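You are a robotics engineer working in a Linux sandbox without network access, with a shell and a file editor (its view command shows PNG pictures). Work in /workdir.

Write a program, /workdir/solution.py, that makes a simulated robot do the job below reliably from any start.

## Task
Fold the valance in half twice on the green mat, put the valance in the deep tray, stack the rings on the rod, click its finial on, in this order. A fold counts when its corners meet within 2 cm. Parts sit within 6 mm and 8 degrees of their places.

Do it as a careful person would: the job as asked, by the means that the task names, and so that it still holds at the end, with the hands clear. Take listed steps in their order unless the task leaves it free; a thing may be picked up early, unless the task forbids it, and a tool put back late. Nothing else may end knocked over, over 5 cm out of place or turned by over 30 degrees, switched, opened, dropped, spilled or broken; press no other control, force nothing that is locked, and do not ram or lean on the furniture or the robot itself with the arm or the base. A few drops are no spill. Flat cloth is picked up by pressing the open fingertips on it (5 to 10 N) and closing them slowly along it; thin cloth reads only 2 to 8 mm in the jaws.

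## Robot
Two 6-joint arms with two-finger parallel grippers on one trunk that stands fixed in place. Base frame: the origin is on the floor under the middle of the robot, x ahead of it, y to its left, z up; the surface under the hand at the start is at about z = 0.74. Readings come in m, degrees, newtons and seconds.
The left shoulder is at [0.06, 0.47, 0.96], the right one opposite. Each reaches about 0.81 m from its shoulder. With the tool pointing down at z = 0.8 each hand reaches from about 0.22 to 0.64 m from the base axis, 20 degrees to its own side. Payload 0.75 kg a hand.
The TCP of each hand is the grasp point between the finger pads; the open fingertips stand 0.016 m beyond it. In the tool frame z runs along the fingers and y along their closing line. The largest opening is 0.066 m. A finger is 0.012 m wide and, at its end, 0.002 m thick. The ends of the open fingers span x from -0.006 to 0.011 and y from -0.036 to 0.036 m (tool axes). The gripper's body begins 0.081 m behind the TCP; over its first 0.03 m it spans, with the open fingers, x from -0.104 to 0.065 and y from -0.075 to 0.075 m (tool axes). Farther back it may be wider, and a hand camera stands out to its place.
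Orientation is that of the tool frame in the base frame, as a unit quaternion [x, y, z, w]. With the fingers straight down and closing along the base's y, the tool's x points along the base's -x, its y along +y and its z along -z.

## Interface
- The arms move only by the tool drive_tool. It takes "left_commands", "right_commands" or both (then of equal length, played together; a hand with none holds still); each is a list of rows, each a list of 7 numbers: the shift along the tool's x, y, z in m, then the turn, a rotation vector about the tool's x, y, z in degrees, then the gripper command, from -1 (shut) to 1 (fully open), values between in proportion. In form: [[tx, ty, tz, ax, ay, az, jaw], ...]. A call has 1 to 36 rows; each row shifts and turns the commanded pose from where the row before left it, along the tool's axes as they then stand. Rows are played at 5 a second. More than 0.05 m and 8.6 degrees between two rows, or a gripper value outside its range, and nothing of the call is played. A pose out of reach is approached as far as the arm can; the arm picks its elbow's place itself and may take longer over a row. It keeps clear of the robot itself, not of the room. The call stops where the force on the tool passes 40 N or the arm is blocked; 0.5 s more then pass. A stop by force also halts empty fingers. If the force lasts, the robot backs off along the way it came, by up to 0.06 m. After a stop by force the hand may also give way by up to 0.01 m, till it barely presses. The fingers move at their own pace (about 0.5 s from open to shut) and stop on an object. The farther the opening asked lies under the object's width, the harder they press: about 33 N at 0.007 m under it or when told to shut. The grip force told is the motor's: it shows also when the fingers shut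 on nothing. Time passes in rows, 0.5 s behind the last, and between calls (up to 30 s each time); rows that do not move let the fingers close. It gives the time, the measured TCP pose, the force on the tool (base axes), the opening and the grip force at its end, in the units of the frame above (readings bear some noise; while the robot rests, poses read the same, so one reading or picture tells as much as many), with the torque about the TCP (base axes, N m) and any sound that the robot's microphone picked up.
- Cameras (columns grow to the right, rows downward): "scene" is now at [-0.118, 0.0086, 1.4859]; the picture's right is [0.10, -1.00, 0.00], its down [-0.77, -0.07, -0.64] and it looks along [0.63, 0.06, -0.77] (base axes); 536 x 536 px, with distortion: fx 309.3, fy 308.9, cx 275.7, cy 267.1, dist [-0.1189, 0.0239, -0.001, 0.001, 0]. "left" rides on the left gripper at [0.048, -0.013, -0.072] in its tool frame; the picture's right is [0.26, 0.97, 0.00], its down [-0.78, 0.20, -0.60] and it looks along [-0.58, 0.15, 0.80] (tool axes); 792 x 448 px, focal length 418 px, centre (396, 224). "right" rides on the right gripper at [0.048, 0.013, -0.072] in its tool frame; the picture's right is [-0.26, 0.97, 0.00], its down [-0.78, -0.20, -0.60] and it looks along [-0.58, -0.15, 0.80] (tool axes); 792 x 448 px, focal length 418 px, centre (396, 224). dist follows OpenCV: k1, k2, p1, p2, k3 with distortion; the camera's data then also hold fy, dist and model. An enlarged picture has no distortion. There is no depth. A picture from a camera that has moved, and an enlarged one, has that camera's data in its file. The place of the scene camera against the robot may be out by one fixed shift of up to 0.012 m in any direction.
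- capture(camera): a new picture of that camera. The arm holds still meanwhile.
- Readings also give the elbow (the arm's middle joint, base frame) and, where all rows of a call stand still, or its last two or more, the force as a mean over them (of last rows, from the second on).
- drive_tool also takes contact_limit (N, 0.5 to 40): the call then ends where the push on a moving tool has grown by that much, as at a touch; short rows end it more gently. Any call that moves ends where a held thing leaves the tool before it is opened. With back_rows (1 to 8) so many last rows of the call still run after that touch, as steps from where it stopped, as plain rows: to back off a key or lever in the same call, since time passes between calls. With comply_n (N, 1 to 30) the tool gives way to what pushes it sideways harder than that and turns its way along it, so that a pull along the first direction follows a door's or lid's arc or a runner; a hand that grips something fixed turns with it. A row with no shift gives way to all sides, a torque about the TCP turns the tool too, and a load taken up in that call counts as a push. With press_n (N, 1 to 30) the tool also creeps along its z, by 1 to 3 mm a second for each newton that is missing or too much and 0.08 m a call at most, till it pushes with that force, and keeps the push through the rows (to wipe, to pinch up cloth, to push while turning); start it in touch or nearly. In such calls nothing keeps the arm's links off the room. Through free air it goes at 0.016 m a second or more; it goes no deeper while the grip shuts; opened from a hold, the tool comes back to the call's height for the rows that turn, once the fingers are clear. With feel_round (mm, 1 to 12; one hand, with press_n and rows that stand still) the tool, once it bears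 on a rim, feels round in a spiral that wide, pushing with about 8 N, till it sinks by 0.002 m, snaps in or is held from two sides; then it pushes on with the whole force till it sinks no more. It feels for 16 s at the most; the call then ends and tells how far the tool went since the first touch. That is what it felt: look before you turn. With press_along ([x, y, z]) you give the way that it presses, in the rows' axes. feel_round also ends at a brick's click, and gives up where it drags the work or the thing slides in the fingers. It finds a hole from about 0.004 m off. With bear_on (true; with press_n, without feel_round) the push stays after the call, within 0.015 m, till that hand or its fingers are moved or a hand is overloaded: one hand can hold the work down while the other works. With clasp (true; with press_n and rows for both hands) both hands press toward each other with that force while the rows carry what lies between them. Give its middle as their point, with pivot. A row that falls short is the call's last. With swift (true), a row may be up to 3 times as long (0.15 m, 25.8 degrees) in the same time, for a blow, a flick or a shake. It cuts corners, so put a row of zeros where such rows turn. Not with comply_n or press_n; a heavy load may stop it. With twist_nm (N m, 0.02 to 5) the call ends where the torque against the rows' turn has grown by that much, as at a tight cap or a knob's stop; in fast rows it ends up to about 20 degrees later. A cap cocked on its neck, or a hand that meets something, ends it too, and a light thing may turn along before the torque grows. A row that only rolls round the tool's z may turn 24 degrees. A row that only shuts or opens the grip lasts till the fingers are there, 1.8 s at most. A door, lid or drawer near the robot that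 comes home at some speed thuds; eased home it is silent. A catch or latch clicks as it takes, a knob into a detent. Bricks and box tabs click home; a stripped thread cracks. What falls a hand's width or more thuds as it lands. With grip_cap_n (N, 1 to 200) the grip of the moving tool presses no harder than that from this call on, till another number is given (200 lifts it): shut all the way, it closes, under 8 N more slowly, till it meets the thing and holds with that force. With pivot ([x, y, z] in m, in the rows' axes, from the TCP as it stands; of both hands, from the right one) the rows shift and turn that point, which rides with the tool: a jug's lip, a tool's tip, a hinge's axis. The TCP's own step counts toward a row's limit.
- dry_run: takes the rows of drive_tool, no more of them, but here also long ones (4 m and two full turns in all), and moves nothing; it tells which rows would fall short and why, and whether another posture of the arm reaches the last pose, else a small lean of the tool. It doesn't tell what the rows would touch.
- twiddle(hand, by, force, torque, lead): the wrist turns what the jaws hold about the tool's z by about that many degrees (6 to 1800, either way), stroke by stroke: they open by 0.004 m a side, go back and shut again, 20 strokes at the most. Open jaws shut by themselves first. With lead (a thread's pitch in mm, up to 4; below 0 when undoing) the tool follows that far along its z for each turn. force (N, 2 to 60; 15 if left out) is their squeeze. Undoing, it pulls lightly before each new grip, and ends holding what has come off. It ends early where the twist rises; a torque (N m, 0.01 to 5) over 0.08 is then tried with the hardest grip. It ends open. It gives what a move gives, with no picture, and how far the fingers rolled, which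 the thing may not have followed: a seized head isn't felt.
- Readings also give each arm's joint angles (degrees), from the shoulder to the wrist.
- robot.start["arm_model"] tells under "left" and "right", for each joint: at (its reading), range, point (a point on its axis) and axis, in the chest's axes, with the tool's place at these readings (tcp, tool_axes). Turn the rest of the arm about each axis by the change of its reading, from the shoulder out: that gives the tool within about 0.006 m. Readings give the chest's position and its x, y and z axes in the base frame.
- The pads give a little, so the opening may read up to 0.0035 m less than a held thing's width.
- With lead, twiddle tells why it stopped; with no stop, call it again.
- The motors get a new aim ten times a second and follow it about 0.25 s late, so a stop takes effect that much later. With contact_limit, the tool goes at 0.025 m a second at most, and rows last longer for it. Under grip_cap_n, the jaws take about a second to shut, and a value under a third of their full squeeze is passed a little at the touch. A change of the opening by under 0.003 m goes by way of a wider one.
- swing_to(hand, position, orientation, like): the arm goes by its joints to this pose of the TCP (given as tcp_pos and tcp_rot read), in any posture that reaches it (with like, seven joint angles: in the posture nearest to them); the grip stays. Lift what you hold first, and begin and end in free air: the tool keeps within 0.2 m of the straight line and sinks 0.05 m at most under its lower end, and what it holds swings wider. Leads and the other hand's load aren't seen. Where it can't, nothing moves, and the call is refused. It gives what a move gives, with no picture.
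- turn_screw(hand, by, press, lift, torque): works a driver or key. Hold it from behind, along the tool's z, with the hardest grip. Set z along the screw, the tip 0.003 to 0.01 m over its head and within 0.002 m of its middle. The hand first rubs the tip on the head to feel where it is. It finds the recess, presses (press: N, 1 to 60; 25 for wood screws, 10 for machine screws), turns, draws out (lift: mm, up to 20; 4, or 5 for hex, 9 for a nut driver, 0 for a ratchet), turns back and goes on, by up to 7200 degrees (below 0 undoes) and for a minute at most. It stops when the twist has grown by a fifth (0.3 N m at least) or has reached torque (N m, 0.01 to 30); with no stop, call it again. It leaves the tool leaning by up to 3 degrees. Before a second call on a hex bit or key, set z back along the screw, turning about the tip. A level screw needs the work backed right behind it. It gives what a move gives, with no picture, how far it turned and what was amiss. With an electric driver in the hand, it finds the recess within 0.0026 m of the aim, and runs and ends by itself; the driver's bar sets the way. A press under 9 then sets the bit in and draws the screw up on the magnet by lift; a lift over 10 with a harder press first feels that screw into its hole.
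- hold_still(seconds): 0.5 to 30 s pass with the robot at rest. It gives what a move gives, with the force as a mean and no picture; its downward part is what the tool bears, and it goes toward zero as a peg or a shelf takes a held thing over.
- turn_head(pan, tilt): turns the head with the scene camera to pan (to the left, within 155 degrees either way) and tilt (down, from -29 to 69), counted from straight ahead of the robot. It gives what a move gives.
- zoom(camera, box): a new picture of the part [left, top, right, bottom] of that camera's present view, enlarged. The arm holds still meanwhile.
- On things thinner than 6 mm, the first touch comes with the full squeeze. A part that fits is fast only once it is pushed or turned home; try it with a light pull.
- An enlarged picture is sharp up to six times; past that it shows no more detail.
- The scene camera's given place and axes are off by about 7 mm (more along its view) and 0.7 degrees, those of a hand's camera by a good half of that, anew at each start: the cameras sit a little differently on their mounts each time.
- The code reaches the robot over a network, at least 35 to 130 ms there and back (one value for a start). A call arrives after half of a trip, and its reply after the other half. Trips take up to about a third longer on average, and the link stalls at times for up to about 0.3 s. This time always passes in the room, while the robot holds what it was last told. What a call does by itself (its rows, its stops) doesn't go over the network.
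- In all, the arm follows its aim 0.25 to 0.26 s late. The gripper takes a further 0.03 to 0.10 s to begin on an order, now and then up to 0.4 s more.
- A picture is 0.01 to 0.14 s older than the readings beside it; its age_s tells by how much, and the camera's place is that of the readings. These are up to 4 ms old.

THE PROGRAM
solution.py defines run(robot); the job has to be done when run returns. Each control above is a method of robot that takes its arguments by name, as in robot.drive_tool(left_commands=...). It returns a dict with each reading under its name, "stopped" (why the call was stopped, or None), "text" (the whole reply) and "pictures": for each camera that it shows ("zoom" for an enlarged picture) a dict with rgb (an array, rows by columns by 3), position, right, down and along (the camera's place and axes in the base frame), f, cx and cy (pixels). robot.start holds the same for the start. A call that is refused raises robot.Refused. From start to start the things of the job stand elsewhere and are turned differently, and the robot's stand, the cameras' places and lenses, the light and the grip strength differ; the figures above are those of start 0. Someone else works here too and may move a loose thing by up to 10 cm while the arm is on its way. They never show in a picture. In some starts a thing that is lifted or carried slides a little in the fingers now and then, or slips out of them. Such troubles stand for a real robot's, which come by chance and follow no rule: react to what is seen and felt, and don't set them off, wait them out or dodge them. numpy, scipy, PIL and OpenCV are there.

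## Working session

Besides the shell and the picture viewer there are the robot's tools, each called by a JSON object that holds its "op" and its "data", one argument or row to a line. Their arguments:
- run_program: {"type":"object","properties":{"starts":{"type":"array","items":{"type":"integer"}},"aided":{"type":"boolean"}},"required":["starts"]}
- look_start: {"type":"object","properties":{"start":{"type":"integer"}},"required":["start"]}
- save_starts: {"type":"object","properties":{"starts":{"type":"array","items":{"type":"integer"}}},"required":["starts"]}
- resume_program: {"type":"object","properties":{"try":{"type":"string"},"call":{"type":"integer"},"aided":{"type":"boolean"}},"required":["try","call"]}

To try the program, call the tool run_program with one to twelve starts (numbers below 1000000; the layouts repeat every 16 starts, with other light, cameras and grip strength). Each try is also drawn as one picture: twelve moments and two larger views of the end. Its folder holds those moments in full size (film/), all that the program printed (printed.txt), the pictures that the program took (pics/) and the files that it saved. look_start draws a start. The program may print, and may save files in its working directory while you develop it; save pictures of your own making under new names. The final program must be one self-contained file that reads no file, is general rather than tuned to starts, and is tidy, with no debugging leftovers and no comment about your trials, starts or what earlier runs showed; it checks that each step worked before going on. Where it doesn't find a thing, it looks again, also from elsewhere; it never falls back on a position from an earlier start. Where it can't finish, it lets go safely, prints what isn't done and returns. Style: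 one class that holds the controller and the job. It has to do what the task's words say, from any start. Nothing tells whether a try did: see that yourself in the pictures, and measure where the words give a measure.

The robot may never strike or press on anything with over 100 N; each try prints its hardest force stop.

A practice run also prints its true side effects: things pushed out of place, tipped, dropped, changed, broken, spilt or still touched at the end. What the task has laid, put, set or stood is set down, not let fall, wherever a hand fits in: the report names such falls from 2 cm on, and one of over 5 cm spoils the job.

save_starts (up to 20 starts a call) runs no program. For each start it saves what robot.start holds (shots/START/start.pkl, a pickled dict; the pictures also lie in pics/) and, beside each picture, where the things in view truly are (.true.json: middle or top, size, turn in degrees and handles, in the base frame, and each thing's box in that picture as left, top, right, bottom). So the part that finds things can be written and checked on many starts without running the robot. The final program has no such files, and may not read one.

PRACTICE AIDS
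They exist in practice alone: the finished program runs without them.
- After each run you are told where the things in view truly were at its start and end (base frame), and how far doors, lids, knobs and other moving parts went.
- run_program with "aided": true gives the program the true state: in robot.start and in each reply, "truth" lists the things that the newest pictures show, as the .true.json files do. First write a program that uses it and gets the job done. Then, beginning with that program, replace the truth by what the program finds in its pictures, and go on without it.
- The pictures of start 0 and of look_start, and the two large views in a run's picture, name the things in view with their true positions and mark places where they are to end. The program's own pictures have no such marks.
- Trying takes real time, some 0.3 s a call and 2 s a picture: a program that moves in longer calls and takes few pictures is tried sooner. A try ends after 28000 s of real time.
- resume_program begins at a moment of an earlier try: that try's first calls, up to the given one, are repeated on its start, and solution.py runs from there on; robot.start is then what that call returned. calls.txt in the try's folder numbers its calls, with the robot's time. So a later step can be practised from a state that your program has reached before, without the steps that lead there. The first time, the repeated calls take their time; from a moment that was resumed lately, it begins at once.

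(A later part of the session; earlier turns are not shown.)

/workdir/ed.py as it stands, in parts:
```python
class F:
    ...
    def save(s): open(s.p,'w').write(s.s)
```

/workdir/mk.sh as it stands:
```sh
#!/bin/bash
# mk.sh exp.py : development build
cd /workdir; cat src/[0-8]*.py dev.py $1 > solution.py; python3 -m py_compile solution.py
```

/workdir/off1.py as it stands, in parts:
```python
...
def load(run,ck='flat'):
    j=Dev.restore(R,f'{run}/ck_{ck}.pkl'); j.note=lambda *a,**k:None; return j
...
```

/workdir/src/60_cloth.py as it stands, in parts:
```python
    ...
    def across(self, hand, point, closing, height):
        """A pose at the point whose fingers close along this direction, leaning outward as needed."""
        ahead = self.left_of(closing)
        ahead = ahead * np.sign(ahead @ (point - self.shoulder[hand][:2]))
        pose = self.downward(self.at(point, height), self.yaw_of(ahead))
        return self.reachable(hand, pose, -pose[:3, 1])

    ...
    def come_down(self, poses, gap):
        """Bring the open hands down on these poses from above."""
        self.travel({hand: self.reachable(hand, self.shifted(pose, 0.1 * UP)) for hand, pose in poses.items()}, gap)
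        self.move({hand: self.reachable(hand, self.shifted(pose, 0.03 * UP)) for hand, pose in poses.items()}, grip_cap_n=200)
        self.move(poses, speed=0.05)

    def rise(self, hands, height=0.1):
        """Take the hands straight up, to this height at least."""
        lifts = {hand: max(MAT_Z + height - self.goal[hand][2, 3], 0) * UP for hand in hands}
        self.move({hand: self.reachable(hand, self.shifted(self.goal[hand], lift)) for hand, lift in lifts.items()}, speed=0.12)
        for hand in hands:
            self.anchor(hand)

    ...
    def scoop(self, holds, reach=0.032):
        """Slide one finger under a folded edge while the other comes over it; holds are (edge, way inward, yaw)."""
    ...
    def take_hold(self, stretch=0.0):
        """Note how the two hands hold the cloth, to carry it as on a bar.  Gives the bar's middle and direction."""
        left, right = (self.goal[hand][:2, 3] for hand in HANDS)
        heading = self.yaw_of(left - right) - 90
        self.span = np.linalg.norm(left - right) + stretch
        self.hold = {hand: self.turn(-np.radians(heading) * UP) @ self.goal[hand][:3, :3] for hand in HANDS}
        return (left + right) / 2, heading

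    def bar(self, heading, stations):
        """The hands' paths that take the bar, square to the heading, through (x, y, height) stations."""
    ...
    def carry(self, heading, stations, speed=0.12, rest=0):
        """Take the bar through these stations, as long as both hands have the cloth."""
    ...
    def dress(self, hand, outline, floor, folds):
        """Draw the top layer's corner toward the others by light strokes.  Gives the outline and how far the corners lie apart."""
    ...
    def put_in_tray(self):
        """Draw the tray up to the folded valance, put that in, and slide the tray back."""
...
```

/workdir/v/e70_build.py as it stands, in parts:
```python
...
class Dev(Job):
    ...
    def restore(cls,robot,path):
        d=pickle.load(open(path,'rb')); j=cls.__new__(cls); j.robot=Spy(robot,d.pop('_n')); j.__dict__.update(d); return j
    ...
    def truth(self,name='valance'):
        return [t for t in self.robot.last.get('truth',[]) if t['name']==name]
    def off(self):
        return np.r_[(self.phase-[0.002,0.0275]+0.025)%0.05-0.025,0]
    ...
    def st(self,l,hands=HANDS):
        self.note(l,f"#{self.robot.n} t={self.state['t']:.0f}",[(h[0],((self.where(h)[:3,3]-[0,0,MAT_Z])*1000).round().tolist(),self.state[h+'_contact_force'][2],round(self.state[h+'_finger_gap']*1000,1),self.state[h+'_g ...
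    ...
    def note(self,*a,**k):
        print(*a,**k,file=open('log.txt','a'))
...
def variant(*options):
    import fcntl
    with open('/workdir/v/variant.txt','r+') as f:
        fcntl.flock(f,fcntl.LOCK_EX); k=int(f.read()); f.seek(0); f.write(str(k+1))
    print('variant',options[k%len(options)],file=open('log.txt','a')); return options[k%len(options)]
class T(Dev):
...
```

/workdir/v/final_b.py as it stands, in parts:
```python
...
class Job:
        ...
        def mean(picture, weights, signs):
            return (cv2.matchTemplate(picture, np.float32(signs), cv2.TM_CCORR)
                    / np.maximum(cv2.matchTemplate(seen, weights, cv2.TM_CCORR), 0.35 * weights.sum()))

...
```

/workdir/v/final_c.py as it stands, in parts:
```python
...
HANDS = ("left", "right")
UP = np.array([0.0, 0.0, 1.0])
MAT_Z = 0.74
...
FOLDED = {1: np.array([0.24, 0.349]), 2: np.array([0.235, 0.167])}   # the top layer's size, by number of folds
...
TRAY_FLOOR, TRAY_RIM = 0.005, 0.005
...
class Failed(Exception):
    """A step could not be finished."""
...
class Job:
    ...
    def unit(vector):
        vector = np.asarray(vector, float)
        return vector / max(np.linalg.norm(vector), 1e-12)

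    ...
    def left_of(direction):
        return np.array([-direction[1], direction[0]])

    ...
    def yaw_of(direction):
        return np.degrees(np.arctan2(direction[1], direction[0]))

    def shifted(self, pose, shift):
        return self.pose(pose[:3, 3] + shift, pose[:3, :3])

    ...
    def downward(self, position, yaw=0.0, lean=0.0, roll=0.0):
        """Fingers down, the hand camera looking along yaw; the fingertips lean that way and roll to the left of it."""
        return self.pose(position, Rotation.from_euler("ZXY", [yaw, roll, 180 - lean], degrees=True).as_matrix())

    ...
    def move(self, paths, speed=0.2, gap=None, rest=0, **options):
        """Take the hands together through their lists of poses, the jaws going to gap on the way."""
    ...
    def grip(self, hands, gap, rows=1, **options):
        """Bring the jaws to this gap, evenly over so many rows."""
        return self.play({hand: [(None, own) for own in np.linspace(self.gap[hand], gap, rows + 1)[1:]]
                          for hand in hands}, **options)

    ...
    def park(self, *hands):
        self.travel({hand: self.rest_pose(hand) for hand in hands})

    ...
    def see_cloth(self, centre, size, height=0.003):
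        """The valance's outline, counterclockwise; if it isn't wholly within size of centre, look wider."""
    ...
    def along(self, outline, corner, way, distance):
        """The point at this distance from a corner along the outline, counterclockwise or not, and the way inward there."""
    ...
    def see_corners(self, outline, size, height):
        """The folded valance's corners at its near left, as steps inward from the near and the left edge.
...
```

```bash
cd /workdir && cat > t16.py <<'EOF'
import glob,re,ast,sys,numpy as np,collections
G=collections.OrderedDict()
for f in sorted(glob.glob('/workdir/runs/*/log.txt')):
    n=int(f.split('/')[-2][:3])
    if n<int(sys.argv[1]): continue
    L=open(f).read().split('\n'); T=[]; var=''
    for i,l in enumerate(L):
        if l.startswith('variant'): var=re.sub(r"[{}' ]",'',l[8:])
        m=re.match(r'TRUTH (\w+) (\[\[.*\]\]) top (\S+)',l)
        if m and L[i+1].startswith('corners'): T.append((m[1],np.array(ast.literal_eval(m[2]),float),np.array(ast.literal_eval(L[i+1][8:]))))
    f2=[t for t in T if t[0]=='f2']; fin=[t for t in T if t[0]=='in']
    if not(f2 and fin): continue
    def rel(t,base=1):
        k=t[2]; u=k[2]-k[3]; u/=np.linalg.norm(u); M=np.array([u,[-u[1],u[0]]])
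        return ((t[1][:,:2]-t[1][base,:2])@M.T)[[0,2,3]].ravel()
    G.setdefault((n,var),[]).append(np.r_[rel(f2[-1]),rel(fin[0])-rel(f2[-1]),rel(fin[-1])])
F=lambda v:' '.join('%s%3.0f,%3.0f'%(c,*p) for c,p in zip('ACD',v.reshape(3,2)))
for (n,var),v in G.items():
    m=np.median(v,axis=0); print(n,len(v),'mat',F(m[:6]),'| drag',F(m[6:12]),'| end',F(m[12:]),var[:60])
EOF
python3 t16.py 60; ls runs/118_start448; grep -n "" runs/118_start448/printed.txt | head
```

```text
62 1 mat A  3,  8 C -1,  8 D -1,-10 | drag A -2, -3 C  7, 30 D  9, 26 | end A  1,  5 C  6, 38 D  8, 16 
68 6 mat A -8, -3 C -3,  8 D  6,  4 | drag A  2,  4 C  5,  1 D  4, -3 | end A -6,  1 C  1,  8 D 10, -1 in:0.01
68 6 mat A -8, -2 C -4,  8 D  8,  4 | drag A  1,  3 C  7,  0 D  6, -1 | end A -8,  0 C  3,  8 D 12,  2 
70 5 mat A -8, -1 C -5,  8 D -2,  2 | drag A  1, -0 C  4,  0 D  6,-10 | end A -7, -0 C -0,  9 D  0,  0 
70 4 mat A -6, -3 C -3,  9 D -1,  2 | drag A -0, -1 C  8,  2 D  9, -4 | end A -5, -4 C  5, 12 D  5,  2 d2:0.002
73 1 mat A -8,  1 C -6,  6 D -3,  0 | drag A -2, -1 C  5,  1 D  0, -6 | end A -9, -0 C -3,  8 D -8, -6 bare:0.0
75 10 mat A -6,  0 C -5,  8 D  6,  1 | drag A -1,  1 C  3,  1 D -1, -9 | end A -7,  1 C  0,  7 D  3, -4 
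90 12 mat A -7, -0 C -3,  8 D  2,  1 | drag A -1,  0 C  4,  2 D  4, -5 | end A -7,  0 C  1, 11 D  2,  0 
99 11 mat A -8, -5 C -3,  5 D  1, -2 | drag A -1,  2 C  4,  4 D  4, -0 | end A -7, -3 C  2,  8 D  1, -6 
109 10 mat A -5, -4 C -6,  6 D -1, -0 | drag A -2,  4 C  3,  2 D  0, -6 | end A -8, -1 C -2,  9 D  1, -1 
119 12 mat A -5, -3 C -2,  6 D  4, -0 | drag A -2,  0 C  5,  3 D  2, -7 | end A -7, -3 C  3,  9 D  3, -4 
122 5 mat A  8, -2 C-12,  6 D  2, -0 | drag A -2,  4 C  1,  1 D -1, -5 | end A  3,  2 C-15,  7 D  0,  3 
129 12 mat A -8, -4 C -4,  5 D  0, -1 | drag A -2,  4 C  6,  3 D  3, -4 | end A -9, -0 C  0,  7 D  2, -2 
calls.txt
film
film.png
pics
printed.txt
solution.py
```

```bash
cd /workdir && grep -H "CHECKPOINT fold_valance" runs/129_*/log.txt | cut -c1-100; cat cloth.py; cat > e76.py <<'EOF'
class T(Dev):
    def rel(self,l):
        self.robot.capture(camera='scene'); t=self.truth()
        if not t: self.note(l,'no truth'); return
        c=np.array(t[0]['own_corners'])*1000; r=(c-c[1])[[0,2,3]]
        self.note('REL',l,' '.join('%s%3.0f,%3.0f,%2.0f'%(k,*p) for k,p in zip('ACD',r)),'B',c[1])
    def drag_in(self, outline, tray):
        (x, y), yaw = tray
        self.rel('start')
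        corners = self.corners(outline)
        inward = self.left_of(self.unit(corners[1] - corners[0]))
        length = np.linalg.norm(corners[1] - corners[0])
        self.scoop({hand: (self.along(outline, corners[0], 1, distance)[0], inward, self.yaw_of(way * self.left_of(inward)))
                    for hand, distance, way in (("left", 0.032, 1), ("right", length - 0.026, -1))})
        self.rel('scooped')
        middle, heading = self.take_hold()
        self.hold = {hand: self.downward(UP, own)[:3, :3] for hand, own in zip(HANDS, (90, -90))}
        self.carry(heading, [(*middle, 0.045)], 0.08)
        self.rel('lifted')
        path = (0.12, 0.055), (0.06, 0.055), (0.0, 0.05), (-0.045, 0.035), (-0.068, 0.019)
        for side,height in path:
            self.carry(87 + yaw, [(x + 0.008, y + side, height)], 0.08); self.rel(f'at {side}')
        self.grip(HANDS, 0.024)
        self.move(self.bar(87 + yaw, [(x + 0.008, y - 0.076, height) for height in (0.04, 0.1)]), speed=0.1)
        self.rel('released')
        self.park(*HANDS)
        self.see_cloth(tray[0], 0.4, TRAY_FLOOR + 0.003)
        raise Failed('end')
def run(robot):
    import glob
    p=robot.start['left_tcp_pos']
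    for f in glob.glob('/workdir/runs/129_*/ck_fold_valance.pkl'):
        d=pickle.load(open(f,'rb'))
        if abs(d['state']['t']-robot.start['t'])<1.0 and np.allclose(d['state']['right_tcp_pos'],robot.start['right_tcp_pos'],atol=3e-4) and np.allclose(d['state']['left_tcp_pos'],p,atol=3e-4): break
    else: raise SystemExit('no checkpoint')
    j=T.restore(robot,f); j.note(f)
    try: j.put_in_tray()
    except Failed as e: j.note(e)
EOF
./mk.sh e76.py
```

```text
runs/129_start416/log.txt:CHECKPOINT fold_valance call 75 t 128.6
runs/129_start426/log.txt:CHECKPOINT fold_valance call 96 t 170.1
runs/129_start438/log.txt:CHECKPOINT fold_valance call 96 t 156.0
runs/129_start440/log.txt:CHECKPOINT fold_valance call 107 t 182.1
runs/129_start442/log.txt:CHECKPOINT fold_valance call 88 t 154.4
runs/129_start444/log.txt:CHECKPOINT fold_valance call 93 t 158.9
runs/129_start447/log.txt:CHECKPOINT fold_valance call 86 t 147.9
runs/129_start461/log.txt:CHECKPOINT fold_valance call 93 t 154.1
runs/129_start462/log.txt:CHECKPOINT fold_valance call 79 t 153.6
runs/129_start465/log.txt:CHECKPOINT fold_valance call 86 t 148.4
runs/129_start467/log.txt:CHECKPOINT fold_valance call 79 t 142.0
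runs/129_start469/log.txt:CHECKPOINT fold_valance call 134 t 200.8
class T(Dev):
    def stack_rings(self): pass
    def click_finial(self): pass
def run(robot):
    T(Spy(robot)).run()
```

{"op": "resume_program", "data": {
  "try": "129_start442",
  "call": 88,
  "aided": true
}}

```text
start 442: the program ran to its end; ended at 200 s after 34 calls; force stops 0; side effects: none; picture: runs/136_start442/film.png
truly, at the start (base frame, m): valance middle [0.434, 0.111, 0.746], its own corners [[0.379, 0.089, 0.742], [0.331, -0.135, 0.745], [0.425, 0.137, 0.754], [0.553, 0.355, 0.742]], 60% lying open; green mat top [0.612, 0.119, 0.74], turned -90.0 degrees; order tray top [0.423, -0.28, 0.745], turned -83.0 degrees; curtain ring rod middle [0.515, 0.41, 0.785], turned -90.0 degrees; curtain ring middle [0.393, 0.452, 0.75], turned -167.0 degrees; curtain ring middle [0.272, 0.369, 0.75], turned -84.0 degrees; curtain ring middle [0.336, 0.447, 0.75], turned -84.0 degrees; curtain ring middle [0.271, 0.567, 0.745], turned 139.0 degrees; curtain ring middle [0.544, 0.495, 0.745], turned -46.0 degrees; ball finial middle [0.446, 0.615, 0.755], turned -19.0 degrees; curtain ring tray middle [0.338, 0.412, 0.744], turned -84.0 degrees; deep tray middle [0.423, -0.28, 0.755], turned -83.0 degrees
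truly, at the end (base frame, m): valance middle [0.406, -0.145, 0.749], its own corners [[0.281, -0.069, 0.746], [0.291, -0.067, 0.75], [0.294, -0.057, 0.75], [0.297, -0.067, 0.752]], 26% lying open; green mat top [0.612, 0.119, 0.74], turned -90.0 degrees; order tray top [0.403, -0.141, 0.745], turned -90.0 degrees; curtain ring rod middle [0.515, 0.41, 0.785], turned -90.0 degrees; curtain ring middle [0.393, 0.452, 0.75], turned -167.0 degrees; curtain ring middle [0.272, 0.369, 0.75], turned -84.0 degrees; curtain ring middle [0.336, 0.447, 0.75], turned -84.0 degrees; curtain ring middle [0.271, 0.567, 0.745], turned 139.0 degrees; curtain ring middle [0.544, 0.495, 0.745], turned -46.0 degrees; ball finial middle [0.446, 0.615, 0.755], turned -19.0 degrees; curtain ring tray middle [0.338, 0.412, 0.744], turned -84.0 degrees; hem guide middle [0.275, -0.564, 0.748], turned -90.0 degrees; bobbin case middle [0.35, -0.52, 0.747], turned -90.0 degrees; wound bobbin middle [0.35, -0.59, 0.746], turned -90.0 degrees; bobbin cover middle [0.445, -0.525, 0.758], turned -90.0 degrees; guide thumb nut middle [0.27, -0.655, 0.745], turned -90.0 degrees
```

```bash
cd /workdir; cat runs/136_*/log.txt | cut -c1-200
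```

```text
/workdir/runs/129_start442/ck_fold_valance.pkl
TRUTH f2 [[269, 194, 1], [278, 198, 4], [275, 202, 7], [277, 196, 8]] top 0.764 open 0.26 gaps [10, 6, 12, 11, 6, 5]
corners [[271.0, 24.0], [511.0, 29.0], [526.0, 206.0], [272.0, 200.0]]
wall #93 t=162 [('r', [407.0, -160.0, 16.0], 4.5, 4.6, 31.9)]
tray [ 424.9 -276.4] 7.0 [ 404.8 -136.3] 0.0
REL start A -9, -4,-3 C -3,  4, 3 D -1, -2, 4 B [276. 193. 744.]
scooped #104 t=183 [('l', [304.0, 47.0, 2.0], -1.1, 9.4, 18.4), ('r', [489.0, 50.0, 6.0], 6.9, 8.4, 14.6)]
REL scooped A -9, -4,-3 C -1,  5, 2 D  2, -5, 4 B [276. 193. 744.]
REL lifted A -9, -3,-3 C  0,  6, 2 D  2, -4, 3 B [276. 187. 744.]
REL at 0.12 A -9, -4,-3 C  0,  5, 2 D  2, -6, 4 B [300. 119. 744.]
REL at 0.06 A-10, -3,-3 C  0,  6, 2 D  2, -5, 3 B [304.  66. 744.]
REL at 0.0 A-11, -6,-14 C  1,  7, 0 D  3, -2, 3 B [299.   0. 773.]
REL at -0.045 A-10, -2,-3 C  2,  8, 2 D  4, -1, 3 B [297. -43. 749.]
REL at -0.068 A-11, -2,-4 C  2,  9, 0 D  5,  0, 2 B [292. -67. 750.]
REL released A-10, -2,-4 C  3, 10, 0 D  6,  0, 2 B [291. -67. 750.]
TRUTH in [[283, -64, 6], [293, -62, 10], [296, -52, 10], [299, -62, 12]] top 0.764 open 0.26 gaps [11, 11, 18, 17, 10, 6]
corners [[300.0, -232.0], [527.0, -228.0], [544.0, -56.0], [283.0, -65.0]]
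end
```

```bash
cd /workdir && cp v/final_b.py solution.py; cat > t17.py <<'EOF'
import glob,re,ast,sys,numpy as np
R=[]
for f in sorted(glob.glob('/workdir/runs/*/log.txt')):
    n=int(f.split('/')[-2][:3])
    if n<int(sys.argv[1]): continue
    L=open(f).read().split('\n'); f1=None; pin=None; tries=0
    for i,l in enumerate(L):
        m=re.match(r'TRUTH (\w+) (\[\[.*\]\]) top (\S+)',l)
        if m and L[i+1].startswith('corners'):
            c=np.array(ast.literal_eval(m[2]),float)[:,:2]; k=np.array(ast.literal_eval(L[i+1][8:]))
            if m[1]=='f2' and pin and len(pin)==2 and f1 is not None:
                u=k[2]-k[3]; u/=np.linalg.norm(u); M=np.array([u,[-u[1],u[0]]]); r=(c-c[1])@M.T
                v=(f1[2]-f1[1])/np.linalg.norm(f1[2]-f1[1]); w=np.array([v[1],-v[0]]); mid=f1[1:3].mean(0)
                p={h:np.array(pin[h][0][:2])-mid for h in pin}
                R.append([n,int(f.split('start')[-1][:-8]),tries,p['r']@v,p['r']@w,pin['r'][2],p['l']@v,pin['l'][2],(f1[0]-f1[1])@w,(f1[0]-f1[1])@v,(f1[3]-f1[2])@v,*r[0],*r[2],*r[3]])
            f1=c if m[1]=='f1' else None; pin=None
        if l.startswith('bare'): pin={}; tries=0
        if l.startswith('pinched') and pin is not None:
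            tries+=1
            for h in ast.literal_eval(l[l.index('[('):]): pin[h[0]]=h[1:]
R=np.array(R); np.save('v/t17.npy',R)
print('run start tries | r lat, r in, r gap | l lat, l gap | f1 ABx ABy DCy | A C D')
for r in R[np.argsort(R[:,3])]: print('%3d %3d %d | %4.1f %3.0f %3.1f | %3.0f %3.1f | %3.0f %3.0f %3.0f | A%3.0f,%3.0f C%3.0f,%3.0f D%3.0f,%3.0f'%tuple(r))
EOF
python3 t17.py 75
```

```text
run start tries | r lat, r in, r gap | l lat, l gap | f1 ABx ABy DCy | A C D
 78 308 1 | -5.5 -17 2.2 | -20 2.2 | -22 -21  -8 | A-25, -2 C-13, 18 D -5, 13
 90 412 1 |  0.3 -18 2.0 | -24 2.9 | -23 -20  -7 | A-26, 16 C-21, 22 D -7, 20
128 469 1 |  0.4 -13 2.3 |  -7 2.3 |  -5 -12 -15 | A  1, 12 C -5,  4 D -6,-14
 75 311 1 |  0.5  -9 2.6 | -10 2.4 |  -5  -7 -10 | A -8,  1 C -2,  8 D 10,  5
109 436 1 |  0.9 -10 2.6 |  -5 2.3 |  -4 -10 -12 | A -2,  3 C -5,  6 D -2,-11
129 461 2 |  1.3 -11 2.6 |  -7 2.3 |  -9  -3  -7 | A -7, -5 C -6,  3 D  8,  3
122 469 1 |  1.4 -13 2.3 | -13 6.6 |  -5 -12 -15 | A  8,  9 C-22,  7 D-15,-12
122 470 1 |  1.4 -11 2.5 | -12 2.2 |  -4  -9 -12 | A -0, -4 C -4,  4 D 12,  2
 75 312 1 |  1.5  -9 2.5 |  -9 2.2 |  -6  -5  -9 | A -5,  2 C -1, 12 D  9,  8
129 467 1 |  1.6 -11 2.5 | -10 2.3 |  -5  -7  -9 | A -8, -8 C -5,  6 D  7,  2
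119 469 1 |  1.6 -11 2.3 |  -5 2.3 |  -5  -9 -12 | A -1, 10 C -5,  5 D -4,-13
109 441 1 |  1.6 -12 2.6 | -10 3.8 |  -9  -8 -12 | A -9, -4 C -5,  8 D  5,  6
115 440 2 |  2.0 -10 2.5 |  -7 2.2 |  -5  -9 -12 | A -3, -4 C -2,  6 D  8, -0
129 442 2 |  2.0  -7 1.4 |  -7 4.3 |  -5  -6 -10 | A-10, -4 C -4,  4 D  4, -0
 75 313 1 |  2.3  -7 2.6 |  -3 2.3 |  -4  -6  -8 | A -4,  3 C  3,  9 D  8, -2
119 465 1 |  2.4 -13 2.5 |  -8 2.2 |  -8  -5  -9 | A -2, -4 C -1,  8 D 10,  4
119 461 2 |  2.4  -8 2.6 |  -7 2.3 |  -7  -3  -6 | A -5, -4 C -1,  6 D  8,  3
 82 402 1 |  2.5  -8 2.5 |  -5 2.3 |  -4  -8 -11 | A  6, 11 C  2,  6 D  3, -8
119 463 1 |  2.5 -11 2.4 |  -6 2.2 |  -5  -7 -10 | A -5, -4 C -2,  7 D 10,  2
129 469 1 |  2.7 -12 2.3 |  -7 2.3 |  -3 -11 -13 | A  9, 12 C -4,  2 D  2,-13
 99 428 1 |  2.8  -9 2.5 |  -8 2.3 |  -6  -7 -12 | A-10,-11 C -6,  5 D  7,  1
 99 432 1 |  2.9 -13 2.5 |  -8 2.2 |  -6  -8 -10 | A -3, -4 C -1,  6 D  8,  2
 79 306 1 |  2.9  -5 2.4 |  -4 4.5 |  -7  -6  -7 | A -7, -4 C -5,  3 D  7,  2
129 447 1 |  2.9 -12 2.7 |  -9 2.4 |  -7  -5 -10 | A -8, -5 C -5,  4 D  8,  2
119 464 1 |  2.9 -12 2.5 |  -9 2.3 |  -7  -7 -11 | A -9, -4 C -5,  3 D  6, -2
117 444 1 |  3.0 -15 2.4 |  -5 3.2 |  -9  -8  -9 | A-16, -7 C -4,  2 D  7, -0
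129 440 1 |  3.2 -11 2.5 |  -7 2.2 |  -5  -7 -11 | A -8,-15 C -3,  5 D  6,  1
125 426 1 |  3.3 -12 2.4 |  -5 2.4 |  -6  -4  -7 | A -6, -1 C -2,  2 D  4, -1
119 462 1 |  3.3 -10 2.4 |  -7 3.0 |  -6  -4  -9 | A -9, -5 C -7,  6 D -3, -6
124 438 1 |  3.3  -7 2.4 |  -6 2.0 |  -9  -4  -8 | A -9, -5 C -5,  5 D 10,  3
 99 425 1 |  3.3  -9 2.4 |  -7 2.1 |  -4  -5  -9 | A -9,-11 C -2,  4 D 10,  1
 99 429 1 |  3.5 -11 2.6 |  -7 2.2 |  -6  -7  -9 | A -8, -3 C -4,  5 D  8,  2
122 462 2 |  3.5  -8 2.4 | -11 5.4 |  -8  -3  -6 | A  7, -2 C-11,  7 D  6,  4
127 462 1 |  3.5  -9 2.4 |  -6 2.4 |  -8  -3  -6 | A-10, -4 C -5,  4 D  3, -0
119 471 1 |  3.5 -10 2.8 |  -7 2.1 |  -4  -6  -9 | A -5, -3 C -4,  5 D 10,  2
109 447 1 |  3.6 -10 2.7 |  -8 4.8 |  -9  -5  -8 | A 13, -3 C -3,  8 D 14,  9
126 467 1 |  3.7  -8 2.5 |  -5 2.3 |  -6  -7  -9 | A -9, -6 C -4,  5 D  7, -0
109 439 1 |  3.9 -13 2.7 |  -6 2.3 |  -5  -8 -11 | A -7, -5 C -3,  8 D 11,  3
109 443 1 |  3.9  -8 2.5 |  -7 2.3 |  -5  -7 -11 | A -7, -4 C -2,  5 D 10,  3
129 465 1 |  3.9 -12 2.5 | -12 2.5 |  -9  -7  -9 | A -7, -4 C -3,  7 D  9,  3
113 440 1 |  4.0  -9 2.5 |  -9 2.2 |  -5  -9 -12 | A -7,-15 C -3,  5 D  9, -1
 75 310 1 |  4.0  -7 2.4 |  -8 4.0 |  -6  -7 -10 | A -3,  0 C -6,  4 D  6,  1
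 75 305 1 |  4.1  -4 2.5 |  -8 2.2 |  -7  -8 -10 | A -3,  6 C -4,  6 D  7, -5
119 466 1 |  4.1 -10 2.5 |  -8 2.3 |  -5  -6 -10 | A -3, -2 C  0,  6 D 11,  2
 99 433 1 |  4.2 -12 2.4 |  -3 2.2 |  -4  -6 -10 | A -7, -3 C -1,  3 D  7, -2
 86 411 2 |  4.2 -12 2.6 |  -4 9.7 |  -8  -5  -9 | A-10, -3 C -5,  8 D  3,  1
 88 411 2 |  4.2 -11 2.0 |  -5 3.1 |  -8  -5 -11 | A -9, -9 C  3, 16 D  8,  6
129 438 1 |  4.2  -9 2.4 |  -8 2.0 |  -7  -5  -8 | A -7, -2 C -4,  3 D  9,  3
109 438 1 |  4.3  -8 2.4 |  -7 4.8 |  -9  -4  -8 | A -8, -8 C-15,  5 D  1,  1
 99 426 1 |  4.3 -12 2.4 |  -3 4.4 |  -6  -4  -7 | A -9,-16 C -5,  4 D  1, -0
109 445 1 |  4.4 -10 2.5 |  -7 2.2 |  -5  -7 -10 | A -4, -6 C -3,  6 D 13,  4
119 468 1 |  4.4  -6 2.5 |  -4 2.2 |  -1  -6  -9 | A -3, -3 C  0,  6 D 14,  2
129 444 1 |  4.4 -12 2.4 | -12 2.4 | -10  -5  -9 | A -9, -6 C -7,  6 D  5,  2
119 460 1 |  4.6  -9 2.4 |  -8 2.2 |  -5  -8 -11 | A -2, -4 C -2,  6 D 11,  3
 99 435 1 |  4.7 -12 2.5 |  -3 2.2 |  -5  -5  -9 | A -8, -5 C -1,  6 D 11,  2
122 467 1 |  4.7  -8 2.5 | -12 5.0 |  -6  -7  -9 | A 10, 13 C  3,  2 D  8,-11
119 467 1 |  4.8  -9 2.5 |  -8 2.2 |  -6  -5 -10 | A -4, -3 C  0,  7 D 11,  2
 90 422 1 |  4.9 -11 2.4 |  -5 2.2 |  -5  -5  -9 | A -4, -3 C -0,  7 D 11,  2
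 75 315 1 |  4.9  -6 2.4 |  -3 2.7 |  -6  -4  -8 | A -9, -6 C -8,  7 D  6,  3
 90 418 1 |  5.0 -11 2.5 |  -6 2.3 |  -5  -5  -8 | A -7, -1 C -1,  2 D 12,  3
109 444 1 |  5.0 -12 2.4 |  -5 3.2 |  -9  -5  -9 | A  2, 14 C -6,  6 D -6,-12
 82 407 1 |  5.0  -7 2.6 |  -6 2.2 |  -6  -6  -8 | A -6,  0 C -3,  7 D 11,  2
 90 417 1 |  5.0  -9 1.9 |  -7 2.1 |  -8  -4  -7 | A -6, -1 C -6,  7 D  4,  1
109 440 1 |  5.0 -10 1.9 |  -9 2.2 |  -5  -9 -12 | A  2, 12 C-10,  6 D -4,-10
116 442 2 |  5.0  -7 2.4 |  -5 6.0 |  -5  -5  -9 | A -6, -2 C  1,  4 D  3,  1
 90 420 1 |  5.0 -12 2.5 |  -6 2.5 |  -8  -7 -10 | A-12, -9 C -4,  5 D  8,  2
 89 411 2 |  5.2 -12 2.5 |  -4 2.3 |  -8  -5 -13 | A -8,  1 C -2,  7 D  5, -5
129 462 1 |  5.3 -11 2.4 |  -9 2.4 |  -7  -4  -8 | A -8, -4 C -7,  4 D  3,  2
 90 414 1 |  5.4 -11 2.5 |  -7 10.3 |  -7  -7  -8 | A -6,  1 C  2,  7 D 16,  6
 75 309 1 |  5.5  -5 2.3 |  -5 2.3 |  -5  -3  -7 | A -4,  0 C  2,  3 D 12, -1
 75 304 1 |  5.5  -6 2.4 |  -5 2.5 |  -6  -5  -8 | A -7, -3 C -6,  8 D  7,  4
129 416 1 |  5.5 -11 2.5 |  -8 2.2 |  -8  -4  -8 | A -5,  0 C -4,  5 D  5, -3
129 426 1 |  5.6 -16 2.4 | -18 2.4 | -18  -8 -10 | A -9,  3 C -8,  4 D -7,-12
123 447 1 |  5.6 -10 2.4 |  -8 2.4 |  -9  -5  -8 | A -9, -3 C -4,  6 D  6,  2
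 99 430 1 |  5.7 -13 2.6 |  -5 2.3 |  -6  -7 -10 | A -6, -5 C -3,  4 D  6, -1
119 470 1 |  5.8 -11 2.5 |  -5 2.2 |  -7  -4  -8 | A -5, -5 C -2,  4 D 11,  3
 99 434 1 |  5.9 -11 2.5 |  -6 2.3 |  -7  -4  -9 | A -9, -3 C -4,  5 D  8,  4
109 446 1 |  5.9 -10 2.5 |  -8 2.4 |  -5  -5  -8 | A -7, -5 C -6,  4 D  4, -0
122 461 1 |  5.9 -12 2.6 | -12 2.3 |  -5  -8 -10 | A -3,-13 C-13,  6 D  5,  5
112 444 1 |  6.0 -12 2.4 |  -5 3.2 |  -9  -5  -9 | A -1,  6 C -5,  5 D -3,-13
111 442 1 |  6.0 -10 2.4 |  -5 2.9 |  -5  -5  -9 | A -5, -2 C -8,  8 D  2,  4
 99 431 1 |  6.2 -10 2.4 |  -6 3.8 |  -9  -5  -8 | A -9, -8 C -6,  3 D  4,  1
 90 415 1 |  6.4 -11 1.9 | -10 2.4 |  -8  -7 -10 | A-10, -3 C -9,  6 D  2, -0
 75 307 1 |  7.0  -9 2.5 | -11 2.2 | -11  -6  -9 | A-12, -5 C -7,  3 D -3,  2
 90 421 1 |  7.1  -6 2.0 |  -8 2.2 |  -7  -5  -8 | A -8,  0 C  0, 13 D 14, 12
 90 416 1 |  7.4 -10 2.0 |  -8 5.0 |  -6  -7  -8 | A-15, 13 C-11, 28 D  7, 27
 90 413 1 |  7.5  -8 2.0 |  -6 2.2 |  -6  -4  -8 | A -3,  5 C -3,  9 D 11,  6
 99 424 1 |  7.9  -9 2.6 |  -6 2.6 |  -7  -6  -9 | A -6, -5 C -7,  5 D 10,  2
 90 419 1 |  8.5  -8 1.9 |  -8 2.3 |  -7  -4  -7 | A -8,  0 C  1, 15 D 17, 12
 75 314 1 |  8.5  -7 2.3 |  -7 3.9 |  -9  -1  -5 | A -6, -3 C -6,  6 D  6,  2
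 87 411 2 |  9.2 -11 2.0 |  -4 4.6 |  -8  -5  -9 | A -4,  6 C -6,  3 D -3, -8
 90 423 1 |  9.5 -12 1.8 |  -6 2.9 |  -8  -3  -6 | A -6, -3 C -3,  8 D 11,  5
```

```bash
cd /workdir && ls -t e*.py | head -12; for f in e69.py e70.py e71.py; do echo "== $f"; cat $f | cut -c1-200; done; tail -25 runs/120_*/log.txt runs/121_*/log.txt | cut -c1-170
```

```text
e76.py
e75.py
e74.py
e73.py
e72.py
e71.py
e70.py
e69.py
e68.py
e67.py
e66.py
e65.py
== e69.py
def run(robot):
    j=Dev.restore(robot,'/workdir/runs/109_start444/ck_dressed1.pkl'); j.robot.n=80; j.resync(); j.gap['left']=0.0
    j.let_go(); j.fold_valance()
== e70.py
class T(Dev):
    def rel(self,l):
        c=(np.array(self.truth()[0]['own_corners'])+self.off()-[0,0,MAT_Z])*1000
        self.note('REL',l,c[0].round(),(c[1:]-c[0]).round().astype(int).tolist())
    def poke(self,hand,point,closing,height,shift):
        pose = self.across(hand, point, closing, height)
        self.come_down({hand: pose}, 0.001); self.rel('down'); self.st('down',[hand])
        self.move({hand: self.shifted(pose, np.r_[shift, 0])}, speed=0.02, rest=1); self.rel('pushed'); self.st('pushed',[hand])
        self.rise([hand]); self.park(hand); self.rel('up')
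V=[dict(at=(0.018,-0.007),h=0.001,sh=(-0.006,0.015)),dict(at=(0.018,0.004),h=0.003,sh=(-0.008,0.008))]
def run(robot):
    s,v=variant(*[(s,v) for s in('119_start462','119_start467') for v in V])
    j=T.restore(robot,f'/workdir/runs/{s}/ck_dragged.pkl')
    o=j.see_cloth((0.4,-0.15),0.45,TRAY_FLOOR+0.003); j.rel('start')
    origin,ways,top,nearest,leftmost=j.see_corners(o,FOLDED[2],TRAY_FLOOR+0.008); j.note('REL est',top*1000,nearest*1000,leftmost*1000)
    j.poke('right',origin+(leftmost+v['at'])@ways,ways[1],TRAY_FLOOR+v['h'],np.array(v['sh'])@ways)
    j.dress('right',o,TRAY_FLOOR,2); j.rel('dressed')
== e71.py
def run(robot):
    s,v=variant(*[(s,{'inset':0.024}) for s in ('109_start447','109_start438','099_start426','122_start467','122_start462','122_start469','122_start465','109_start444')]); P.update(v)
    j=Dev.restore(robot,f'/workdir/runs/{s}/ck_dressed1.pkl')
    o=j.see_cloth((0.4,j.lane),0.51)
    try: j.fold_second(o); j.see_cloth((0.4,j.lane+0.08),0.4)
    except Slipped: j.note('SLIP')tail: option used in invalid context -- 2
```

```bash
cd /workdir && for f in runs/120_*/log.txt runs/121_*/log.txt; do echo $f; grep "REL\|variant\|down\|pushed" $f | cut -c1-150; done; grep -l "'tilt\|lean\|'roll" runs/*/log.txt | cut -d/ -f2 | cut -c1-3 | uniq -c; grep -h variant runs/0[6-9]*/log.txt runs/1*/log.txt | sort | uniq -c | sort -k2 | cut -c1-120 | head -60
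```

```text
runs/120_start462/log.txt
variant ('119_start462', {'at': (0.018, -0.007), 'h': 0.001, 'sh': (-0.006, 0.015)})
REL start [276. -83.   6.] [[9, 5, 3], [12, 16, 2], [13, -5, 6]]
REL est [13.1 18.6] [ 1.2 14.4] [14.8 -1. ]
REL down [276. -83.   6.] [[9, 5, 2], [12, 16, 2], [13, -5, 6]]
down #96 t=188 [('r', [306.0, -60.0, 6.0], 1.3, 0.0, 25.8)]
REL pushed [276. -84.   6.] [[8, 2, 2], [10, 6, 2], [12, -6, 9]]
pushed #97 t=190 [('r', [302.0, -75.0, 6.0], -2.1, 0.0, 26.2)]
REL up [276. -83.   6.] [[9, 4, 3], [11, 13, 5], [12, -5, 6]]
REL dressed [276. -83.   6.] [[9, 4, 4], [11, 14, 4], [12, -2, 7]]
runs/121_start462/log.txt
variant ('119_start462', {'at': (0.018, 0.004), 'h': 0.003, 'sh': (-0.008, 0.008)})
REL start [276. -83.   6.] [[9, 5, 3], [12, 16, 2], [13, -5, 6]]
REL est [13.1 18.6] [ 1.2 14.4] [14.8 -1. ]
REL down [276. -83.   6.] [[9, 5, 5], [12, 15, 5], [13, -5, 7]]
down #96 t=188 [('r', [307.0, -71.0, 8.0], 1.3, 0.0, 25.8)]
REL pushed [275. -84.   6.] [[9, 4, 2], [11, 13, 1], [13, -5, 9]]
pushed #97 t=190 [('r', [300.0, -79.0, 8.0], -1.2, 0.0, 26.1)]
REL up [275. -84.   6.] [[9, 5, 2], [12, 15, 2], [13, -4, 6]]
REL dressed [275. -84.   6.] [[9, 6, 3], [13, 17, 2], [13, 4, 7]]
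      1 054
      1 055
      1 056
      1 093
      1 101
      1 102
      1 103
      1 104
      1 105
      1 106
      1 107
      1 108
      1 variant ('099_start426', {'inset': 0.024})
      1 variant ('101_start429', {'draw': {'left': 0.005, 'right': 0}})
      1 variant ('101_start429', {'end': 0.036})
      1 variant ('101_start429', {'lead': 30})
      1 variant ('102_start425', {'draw': {'left': 0.005, 'right': 0}})
      1 variant ('102_start425', {'end': 0.036})
      1 variant ('102_start425', {'lead': 30})
      1 variant ('109_start438', {'inset': 0.024})
      1 variant ('109_start447', {'inset': 0.024})
      1 variant ('119_start462', {'at': (0.018, -0.007), 'h': 0.001, 'sh': (-0.006, 0.015)})
      1 variant ('119_start462', {'at': (0.018, 0.004), 'h': 0.003, 'sh': (-0.008, 0.008)})
      1 variant ('122_start462', {'inset': 0.024})
      1 variant ('122_start467', {'inset': 0.024})
      1 variant ('122_start469', {'inset': 0.024})
      1 variant ('new', 0)
      1 variant ('old', 0)
      1 variant (411, {'side': 0.004})
      1 variant (411, {'side': 0.008})
      1 variant (411, {'widen': 0.025})
      1 variant (411, {'widen': 0.12})
      1 variant /workdir/runs/082_start402/ck_dressed1.pkl
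      1 variant /workdir/runs/082_start411/ck_dressed1.pkl
      2 variant 109_start440
      1 variant 109_start442
      2 variant 109_start444
      1 variant 412
      1 variant 413
      2 variant 416
      2 variant 417
      1 variant 425
      1 variant 429
      1 variant [(0.002, 0.3, 0.012, 0.02), (-0.002, 0.3, 0.012, 0.02), (0.002, 0.3, 0.012, 0.1), (0.002, 0.3, -0.012, 0
      1 variant {'bare': 0.0115}
      1 variant {'bare': 0.0}
      5 variant {'d2': 0.002}
      1 variant {'dx': 0.0, 'dy': 0.01, 'at': 0.02}
      1 variant {'dx': 0.007, 'dy': 0.01, 'at': 0.02}
      2 variant {'edge': 0.01}
      6 variant {'in': 0.01}
      1 variant {'k': 0.0, 'a': 0.024, 'at': 0.018, 'ins': 0.006}
      1 variant {'k': 0.4, 'a': 0.008, 'at': 0.025, 'ins': 0.012}
      1 variant {'k': 0.4, 'a': 0.024, 'at': 0.018, 'ins': 0.006}
      1 variant {'tuck': 0, 'th': 0.0}
      1 variant {'tuck': 1, 'th': 0.003}
     11 variant {}
```

```bash
cd /workdir && grep -H "CHECKPOINT dragged" runs/119_start462/log.txt runs/129_start469/log.txt; cat > e77.py <<'EOF'
class T(Dev):
    def rel(self,l):
        self.robot.capture(camera='scene')
        c=(np.array(self.truth()[0]['own_corners'])+self.off()-[0,0,MAT_Z])*1000
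        self.note('REL',l,c[0].round(),(c[1:]-c[0]).round().astype(int).tolist(),'gap',np.linalg.norm(c[:,None]-c,axis=2).max().round())
    def poke(self,hand,point,closing,height,shift):
        pose = self.across(hand, point, closing, height)
        self.come_down({hand: pose}, 0.001); self.rel('down'); self.st('down',[hand])
        self.move({hand: self.shifted(pose, np.r_[shift, 0])}, speed=0.02, rest=1); self.rel('pushed'); self.st('pushed',[hand])
        self.rise([hand]); self.park(hand); self.rel('up')
V=[dict(at=(0.022,0.005),h=-0.001,sh=(-0.014,0.0)),dict(at=(0.035,0.005),h=-0.001,sh=(-0.016,0.010)),dict(at=(0.06,0.005),h=-0.001,sh=(-0.016,0.004))]
def run(robot):
    v=variant(*V)
    j=T.restore(robot,f'/workdir/runs/119_start462/ck_dragged.pkl')
    o=j.see_cloth((0.4,-0.15),0.45,TRAY_FLOOR+0.003); j.rel('start')
    origin,ways,top,nearest,leftmost=j.see_corners(o,FOLDED[2],TRAY_FLOOR+0.008); j.note('REL est',top*1000,nearest*1000,leftmost*1000)
    j.poke('right',origin+(leftmost+v['at'])@ways,ways[1],TRAY_FLOOR+v['h'],np.array(v['sh'])@ways)
    j.dress('right',o,TRAY_FLOOR,2); j.rel('dressed')
EOF
echo 0 > v/variant.txt; ./mk.sh e77.py
```

```text
runs/119_start462/log.txt:CHECKPOINT dragged call 92 t 183.1
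runs/129_start469/log.txt:CHECKPOINT dragged call 157 t 249.3
```

{"op": "resume_program", "data": {
  "try": "119_start462",
  "call": 92,
  "aided": true
}}

```text
start 462: the program ran to its end; ended at 225 s after 34 calls; force stops 0; side effects: none; picture: runs/137_start462/film.png
truly, at the start (base frame, m): valance middle [0.434, 0.011, 0.746], its own corners [[0.379, -0.011, 0.742], [0.331, -0.235, 0.745], [0.425, 0.037, 0.754], [0.553, 0.255, 0.742]], 60% lying open; green mat top [0.612, 0.019, 0.74], turned -90.0 degrees; order tray top [0.446, -0.391, 0.745], turned -81.0 degrees; curtain ring rod middle [0.626, 0.327, 0.785], turned -22.0 degrees; curtain ring middle [0.261, 0.346, 0.75], turned -89.0 degrees; curtain ring middle [0.406, 0.343, 0.75], turned 44.0 degrees; curtain ring middle [0.512, 0.278, 0.745], turned -179.0 degrees; curtain ring middle [0.495, 0.364, 0.745], turned 14.0 degrees; curtain ring middle [0.397, 0.484, 0.745], turned -44.0 degrees; ball finial middle [0.253, 0.275, 0.76], turned 163.0 degrees; curtain ring tray middle [0.331, 0.313, 0.744], turned -89.0 degrees; deep tray middle [0.446, -0.391, 0.755], turned -81.0 degrees
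truly, at the end (base frame, m): valance middle [0.396, -0.153, 0.749], its own corners [[0.271, -0.086, 0.746], [0.279, -0.08, 0.748], [0.274, -0.071, 0.75], [0.278, -0.082, 0.754]], 26% lying open; green mat top [0.612, 0.019, 0.74], turned -90.0 degrees; order tray top [0.401, -0.153, 0.745], turned -90.0 degrees; curtain ring rod middle [0.626, 0.327, 0.785], turned -22.0 degrees; curtain ring middle [0.261, 0.346, 0.75], turned -89.0 degrees; curtain ring middle [0.406, 0.343, 0.75], turned 44.0 degrees; curtain ring middle [0.512, 0.278, 0.745], turned -179.0 degrees; curtain ring middle [0.495, 0.364, 0.745], turned 14.0 degrees; curtain ring middle [0.397, 0.484, 0.745], turned -44.0 degrees; ball finial middle [0.253, 0.275, 0.76], turned 163.0 degrees; curtain ring tray middle [0.331, 0.313, 0.744], turned -89.0 degrees; bobbin case middle [0.35, -0.62, 0.747], turned -90.0 degrees; hem guide middle [0.275, -0.664, 0.748], turned -90.0 degrees; bobbin cover middle [0.445, -0.625, 0.758], turned -90.0 degrees; wound bobbin middle [0.35, -0.69, 0.746], turned -90.0 degrees; thread guide post middle [0.51, -0.62, 0.766], turned -90.0 degrees
```

{"op": "resume_program", "data": {
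  "try": "119_start462",
  "call": 92,
  "aided": true
}}

```text
start 462: the program ran to its end; ended at 205 s after 20 calls; force stops 0; side effects: none; picture: runs/138_start462/film.png
truly, at the start (base frame, m): valance middle [0.434, 0.011, 0.746], its own corners [[0.379, -0.011, 0.742], [0.331, -0.235, 0.745], [0.425, 0.037, 0.754], [0.553, 0.255, 0.742]], 60% lying open; green mat top [0.612, 0.019, 0.74], turned -90.0 degrees; order tray top [0.446, -0.391, 0.745], turned -81.0 degrees; curtain ring rod middle [0.626, 0.327, 0.785], turned -22.0 degrees; curtain ring middle [0.261, 0.346, 0.75], turned -89.0 degrees; curtain ring middle [0.406, 0.343, 0.75], turned 44.0 degrees; curtain ring middle [0.512, 0.278, 0.745], turned -179.0 degrees; curtain ring middle [0.495, 0.364, 0.745], turned 14.0 degrees; curtain ring middle [0.397, 0.484, 0.745], turned -44.0 degrees; ball finial middle [0.253, 0.275, 0.76], turned 163.0 degrees; curtain ring tray middle [0.331, 0.313, 0.744], turned -89.0 degrees; deep tray middle [0.446, -0.391, 0.755], turned -81.0 degrees
truly, at the end (base frame, m): valance middle [0.394, -0.157, 0.749], its own corners [[0.265, -0.092, 0.746], [0.272, -0.088, 0.749], [0.272, -0.08, 0.75], [0.273, -0.096, 0.753]], 26% lying open; green mat top [0.612, 0.019, 0.74], turned -90.0 degrees; order tray top [0.401, -0.153, 0.745], turned -90.0 degrees; curtain ring rod middle [0.626, 0.327, 0.785], turned -22.0 degrees; curtain ring middle [0.261, 0.346, 0.75], turned -89.0 degrees; curtain ring middle [0.406, 0.343, 0.75], turned 44.0 degrees; curtain ring middle [0.512, 0.278, 0.745], turned -179.0 degrees; curtain ring middle [0.495, 0.364, 0.745], turned 14.0 degrees; curtain ring middle [0.397, 0.484, 0.745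], turned -44.0 degrees; ball finial middle [0.253, 0.275, 0.76], turned 163.0 degrees; curtain ring tray middle [0.331, 0.313, 0.744], turned -89.0 degrees; bobbin case middle [0.35, -0.62, 0.747], turned -90.0 degrees; hem guide middle [0.275, -0.664, 0.748], turned -90.0 degrees; bobbin cover middle [0.445, -0.625, 0.758], turned -90.0 degrees; wound bobbin middle [0.35, -0.69, 0.746], turned -90.0 degrees; thread guide post middle [0.51, -0.62, 0.766], turned -90.0 degrees
```

```bash
cd /workdir; for f in runs/13[78]_*/log.txt; do grep "REL\|variant\|down\|pushed" $f | cut -c1-150; done
```

```text
variant {'at': (0.022, 0.005), 'h': -0.001, 'sh': (-0.014, 0.0)}
REL start [276. -83.   6.] [[9, 5, 3], [12, 16, 2], [13, -5, 6]] gap 21.0
REL est [13.1 18.6] [ 1.2 14.4] [14.8 -1. ]
REL down [276. -83.   6.] [[9, 5, 3], [12, 15, 0], [13, -5, 8]] gap 22.0
down #98 t=188 [('r', [311.0, -72.0, 6.0], 4.9, 0.0, 25.8)]
REL pushed [276. -83.   6.] [[7, 5, 2], [2, 13, 2], [6, -6, 8]] gap 20.0
pushed #100 t=190 [('r', [301.0, -72.0, 6.0], -0.7, 0.0, 26.2)]
REL up [276. -83.   6.] [[8, 5, 2], [3, 14, 3], [6, -7, 7]] gap 22.0
REL dressed [276. -83.   6.] [[8, 6, 2], [3, 15, 4], [7, 4, 8]] gap 16.0
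variant {'at': (0.035, 0.005), 'h': -0.001, 'sh': (-0.016, 0.01)}
REL start [276. -83.   6.] [[9, 5, 3], [12, 16, 2], [13, -5, 6]] gap 21.0
REL est [13.1 18.6] [ 1.2 14.4] [14.8 -1. ]
REL down [276. -83.   6.] [[9, 5, 5], [12, 16, 4], [13, -5, 7]] gap 21.0
down #98 t=188 [('r', [325.0, -71.0, 6.0], 5.8, 0.0, 25.9)]
REL pushed [270. -89.   6.] [[6, 3, 4], [6, 10, 6], [8, -9, 7]] gap 19.0
pushed #100 t=190 [('r', [312.0, -81.0, 7.0], -0.2, 0.0, 26.2)]
REL up [270. -89.   6.] [[6, 3, 3], [6, 11, 4], [9, -8, 6]] gap 19.0
REL dressed [270. -89.   6.] [[7, 4, 3], [7, 12, 4], [8, -4, 7]] gap 16.0
```

```bash
cd /workdir && cp v/final_b.py solution.py; cat > t18.py <<'EOF'
import glob,re,ast,sys,numpy as np
for f in sorted(glob.glob('/workdir/runs/*/log.txt')):
    n=int(f.split('/')[-2][:3])
    if n not in map(int,sys.argv[1:]): continue
    L=open(f).read().split('\n'); out=[]; last=None
    for i,l in enumerate(L):
        if l.startswith('top 2'):
            m=re.match(r'TRUTH (\w+) (\[\[.*\]\]) top (\S+)',L[i-2])
            if not m: continue
            c=np.array(ast.literal_eval(m[2]),float)[:,:2]; e=np.array(re.findall(r'-?\d+\.?\d*',l[5:]),float)
            if m[1]!=last: out.append('| '+m[1]); last=m[1]
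            if m[1]=='in': out.append('%d,%d/%d,%d'%(*(c[2]-c[0]),e[4]-e[2],e[3]-e[5]))
    print(f.split('/')[-2].replace('start',''),*out[1:])
EOF
python3 t18.py 109 119 129
```

```text
109_436 | in 0,-5/-1,0 -1,-4/0,1 -1,-4/-1,0 -1,-2/-1,0
109_437
109_438 | in 2,8/3,7 1,7/2,7
109_439 | in 10,14/8,13 10,15/9,14
109_440 | in -7,-11/-1,0 -7,-11/-1,0 -7,-11/-1,0 -6,-7/-1,0
109_441 | in 10,12/11,12
109_442
109_443 | in 11,8/12,13 11,9/12,13
109_444 | in -2,-9/-1,0 -1,-7/-1,0
109_445 | in 4,12/5,12
109_446 | in 5,10/7,9 5,10/7,23
109_447 | in -11,4/0,0
119_460 | in 8,11/10,12 7,11/9,13
119_461 | in 11,13/14,22 10,13/13,20
119_462 | in 12,16/12,14 12,16/13,15 13,19/14,17
119_463 | in 8,11/9,13 8,11/9,14
119_464 | in 11,8/11,8 11,8/11,8
119_465 | in 12,13/15,23 12,13/15,24 12,13/15,23 11,13/15,22
119_466 | in 8,10/11,11 8,10/11,18 8,10/10,9
119_467 | in 11,13/12,13 11,14/11,13
119_468 | in 8,11/9,10 8,11/9,10 8,11/9,10
119_469 | in 0,-9/-1,0 0,-9/0,1 0,-9/0,1 0,-9/-1,0 1,-4/-1,0
119_470 | in 11,13/12,11 11,13/12,11
119_471 | in 8,15/9,13 7,14/9,13 7,14/9,14
129_416 | in 3,5/5,4 3,6/5,5 3,7/5,6
129_426 | in 6,-5/-1,0 5,-4/-1,0 6,-1/-1,0
129_438 | in 9,6/8,7 7,7/9,8
129_440 | in 14,13/16,13 14,13/16,13
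129_442 | in 15,6/-1,0 14,7/15,6 14,7/15,7
129_444 | in 5,13/7,15 5,13/6,12
129_447 | in 7,9/8,8 7,9/8,8
129_461 | in 8,11/9,22 8,11/9,11 8,11/9,22 8,11/9,15
129_462 | in 9,12/11,12 9,12/10,11
129_465
129_467 | in 11,10/14,7 10,9/12,6
129_469 | in 8,-7/1,19 8,-6/1,19 8,-6/0,19 8,-6/1,19 7,-4/2,17 6,-4/1,17 6,-4/2,17 7,-4/3,17
```

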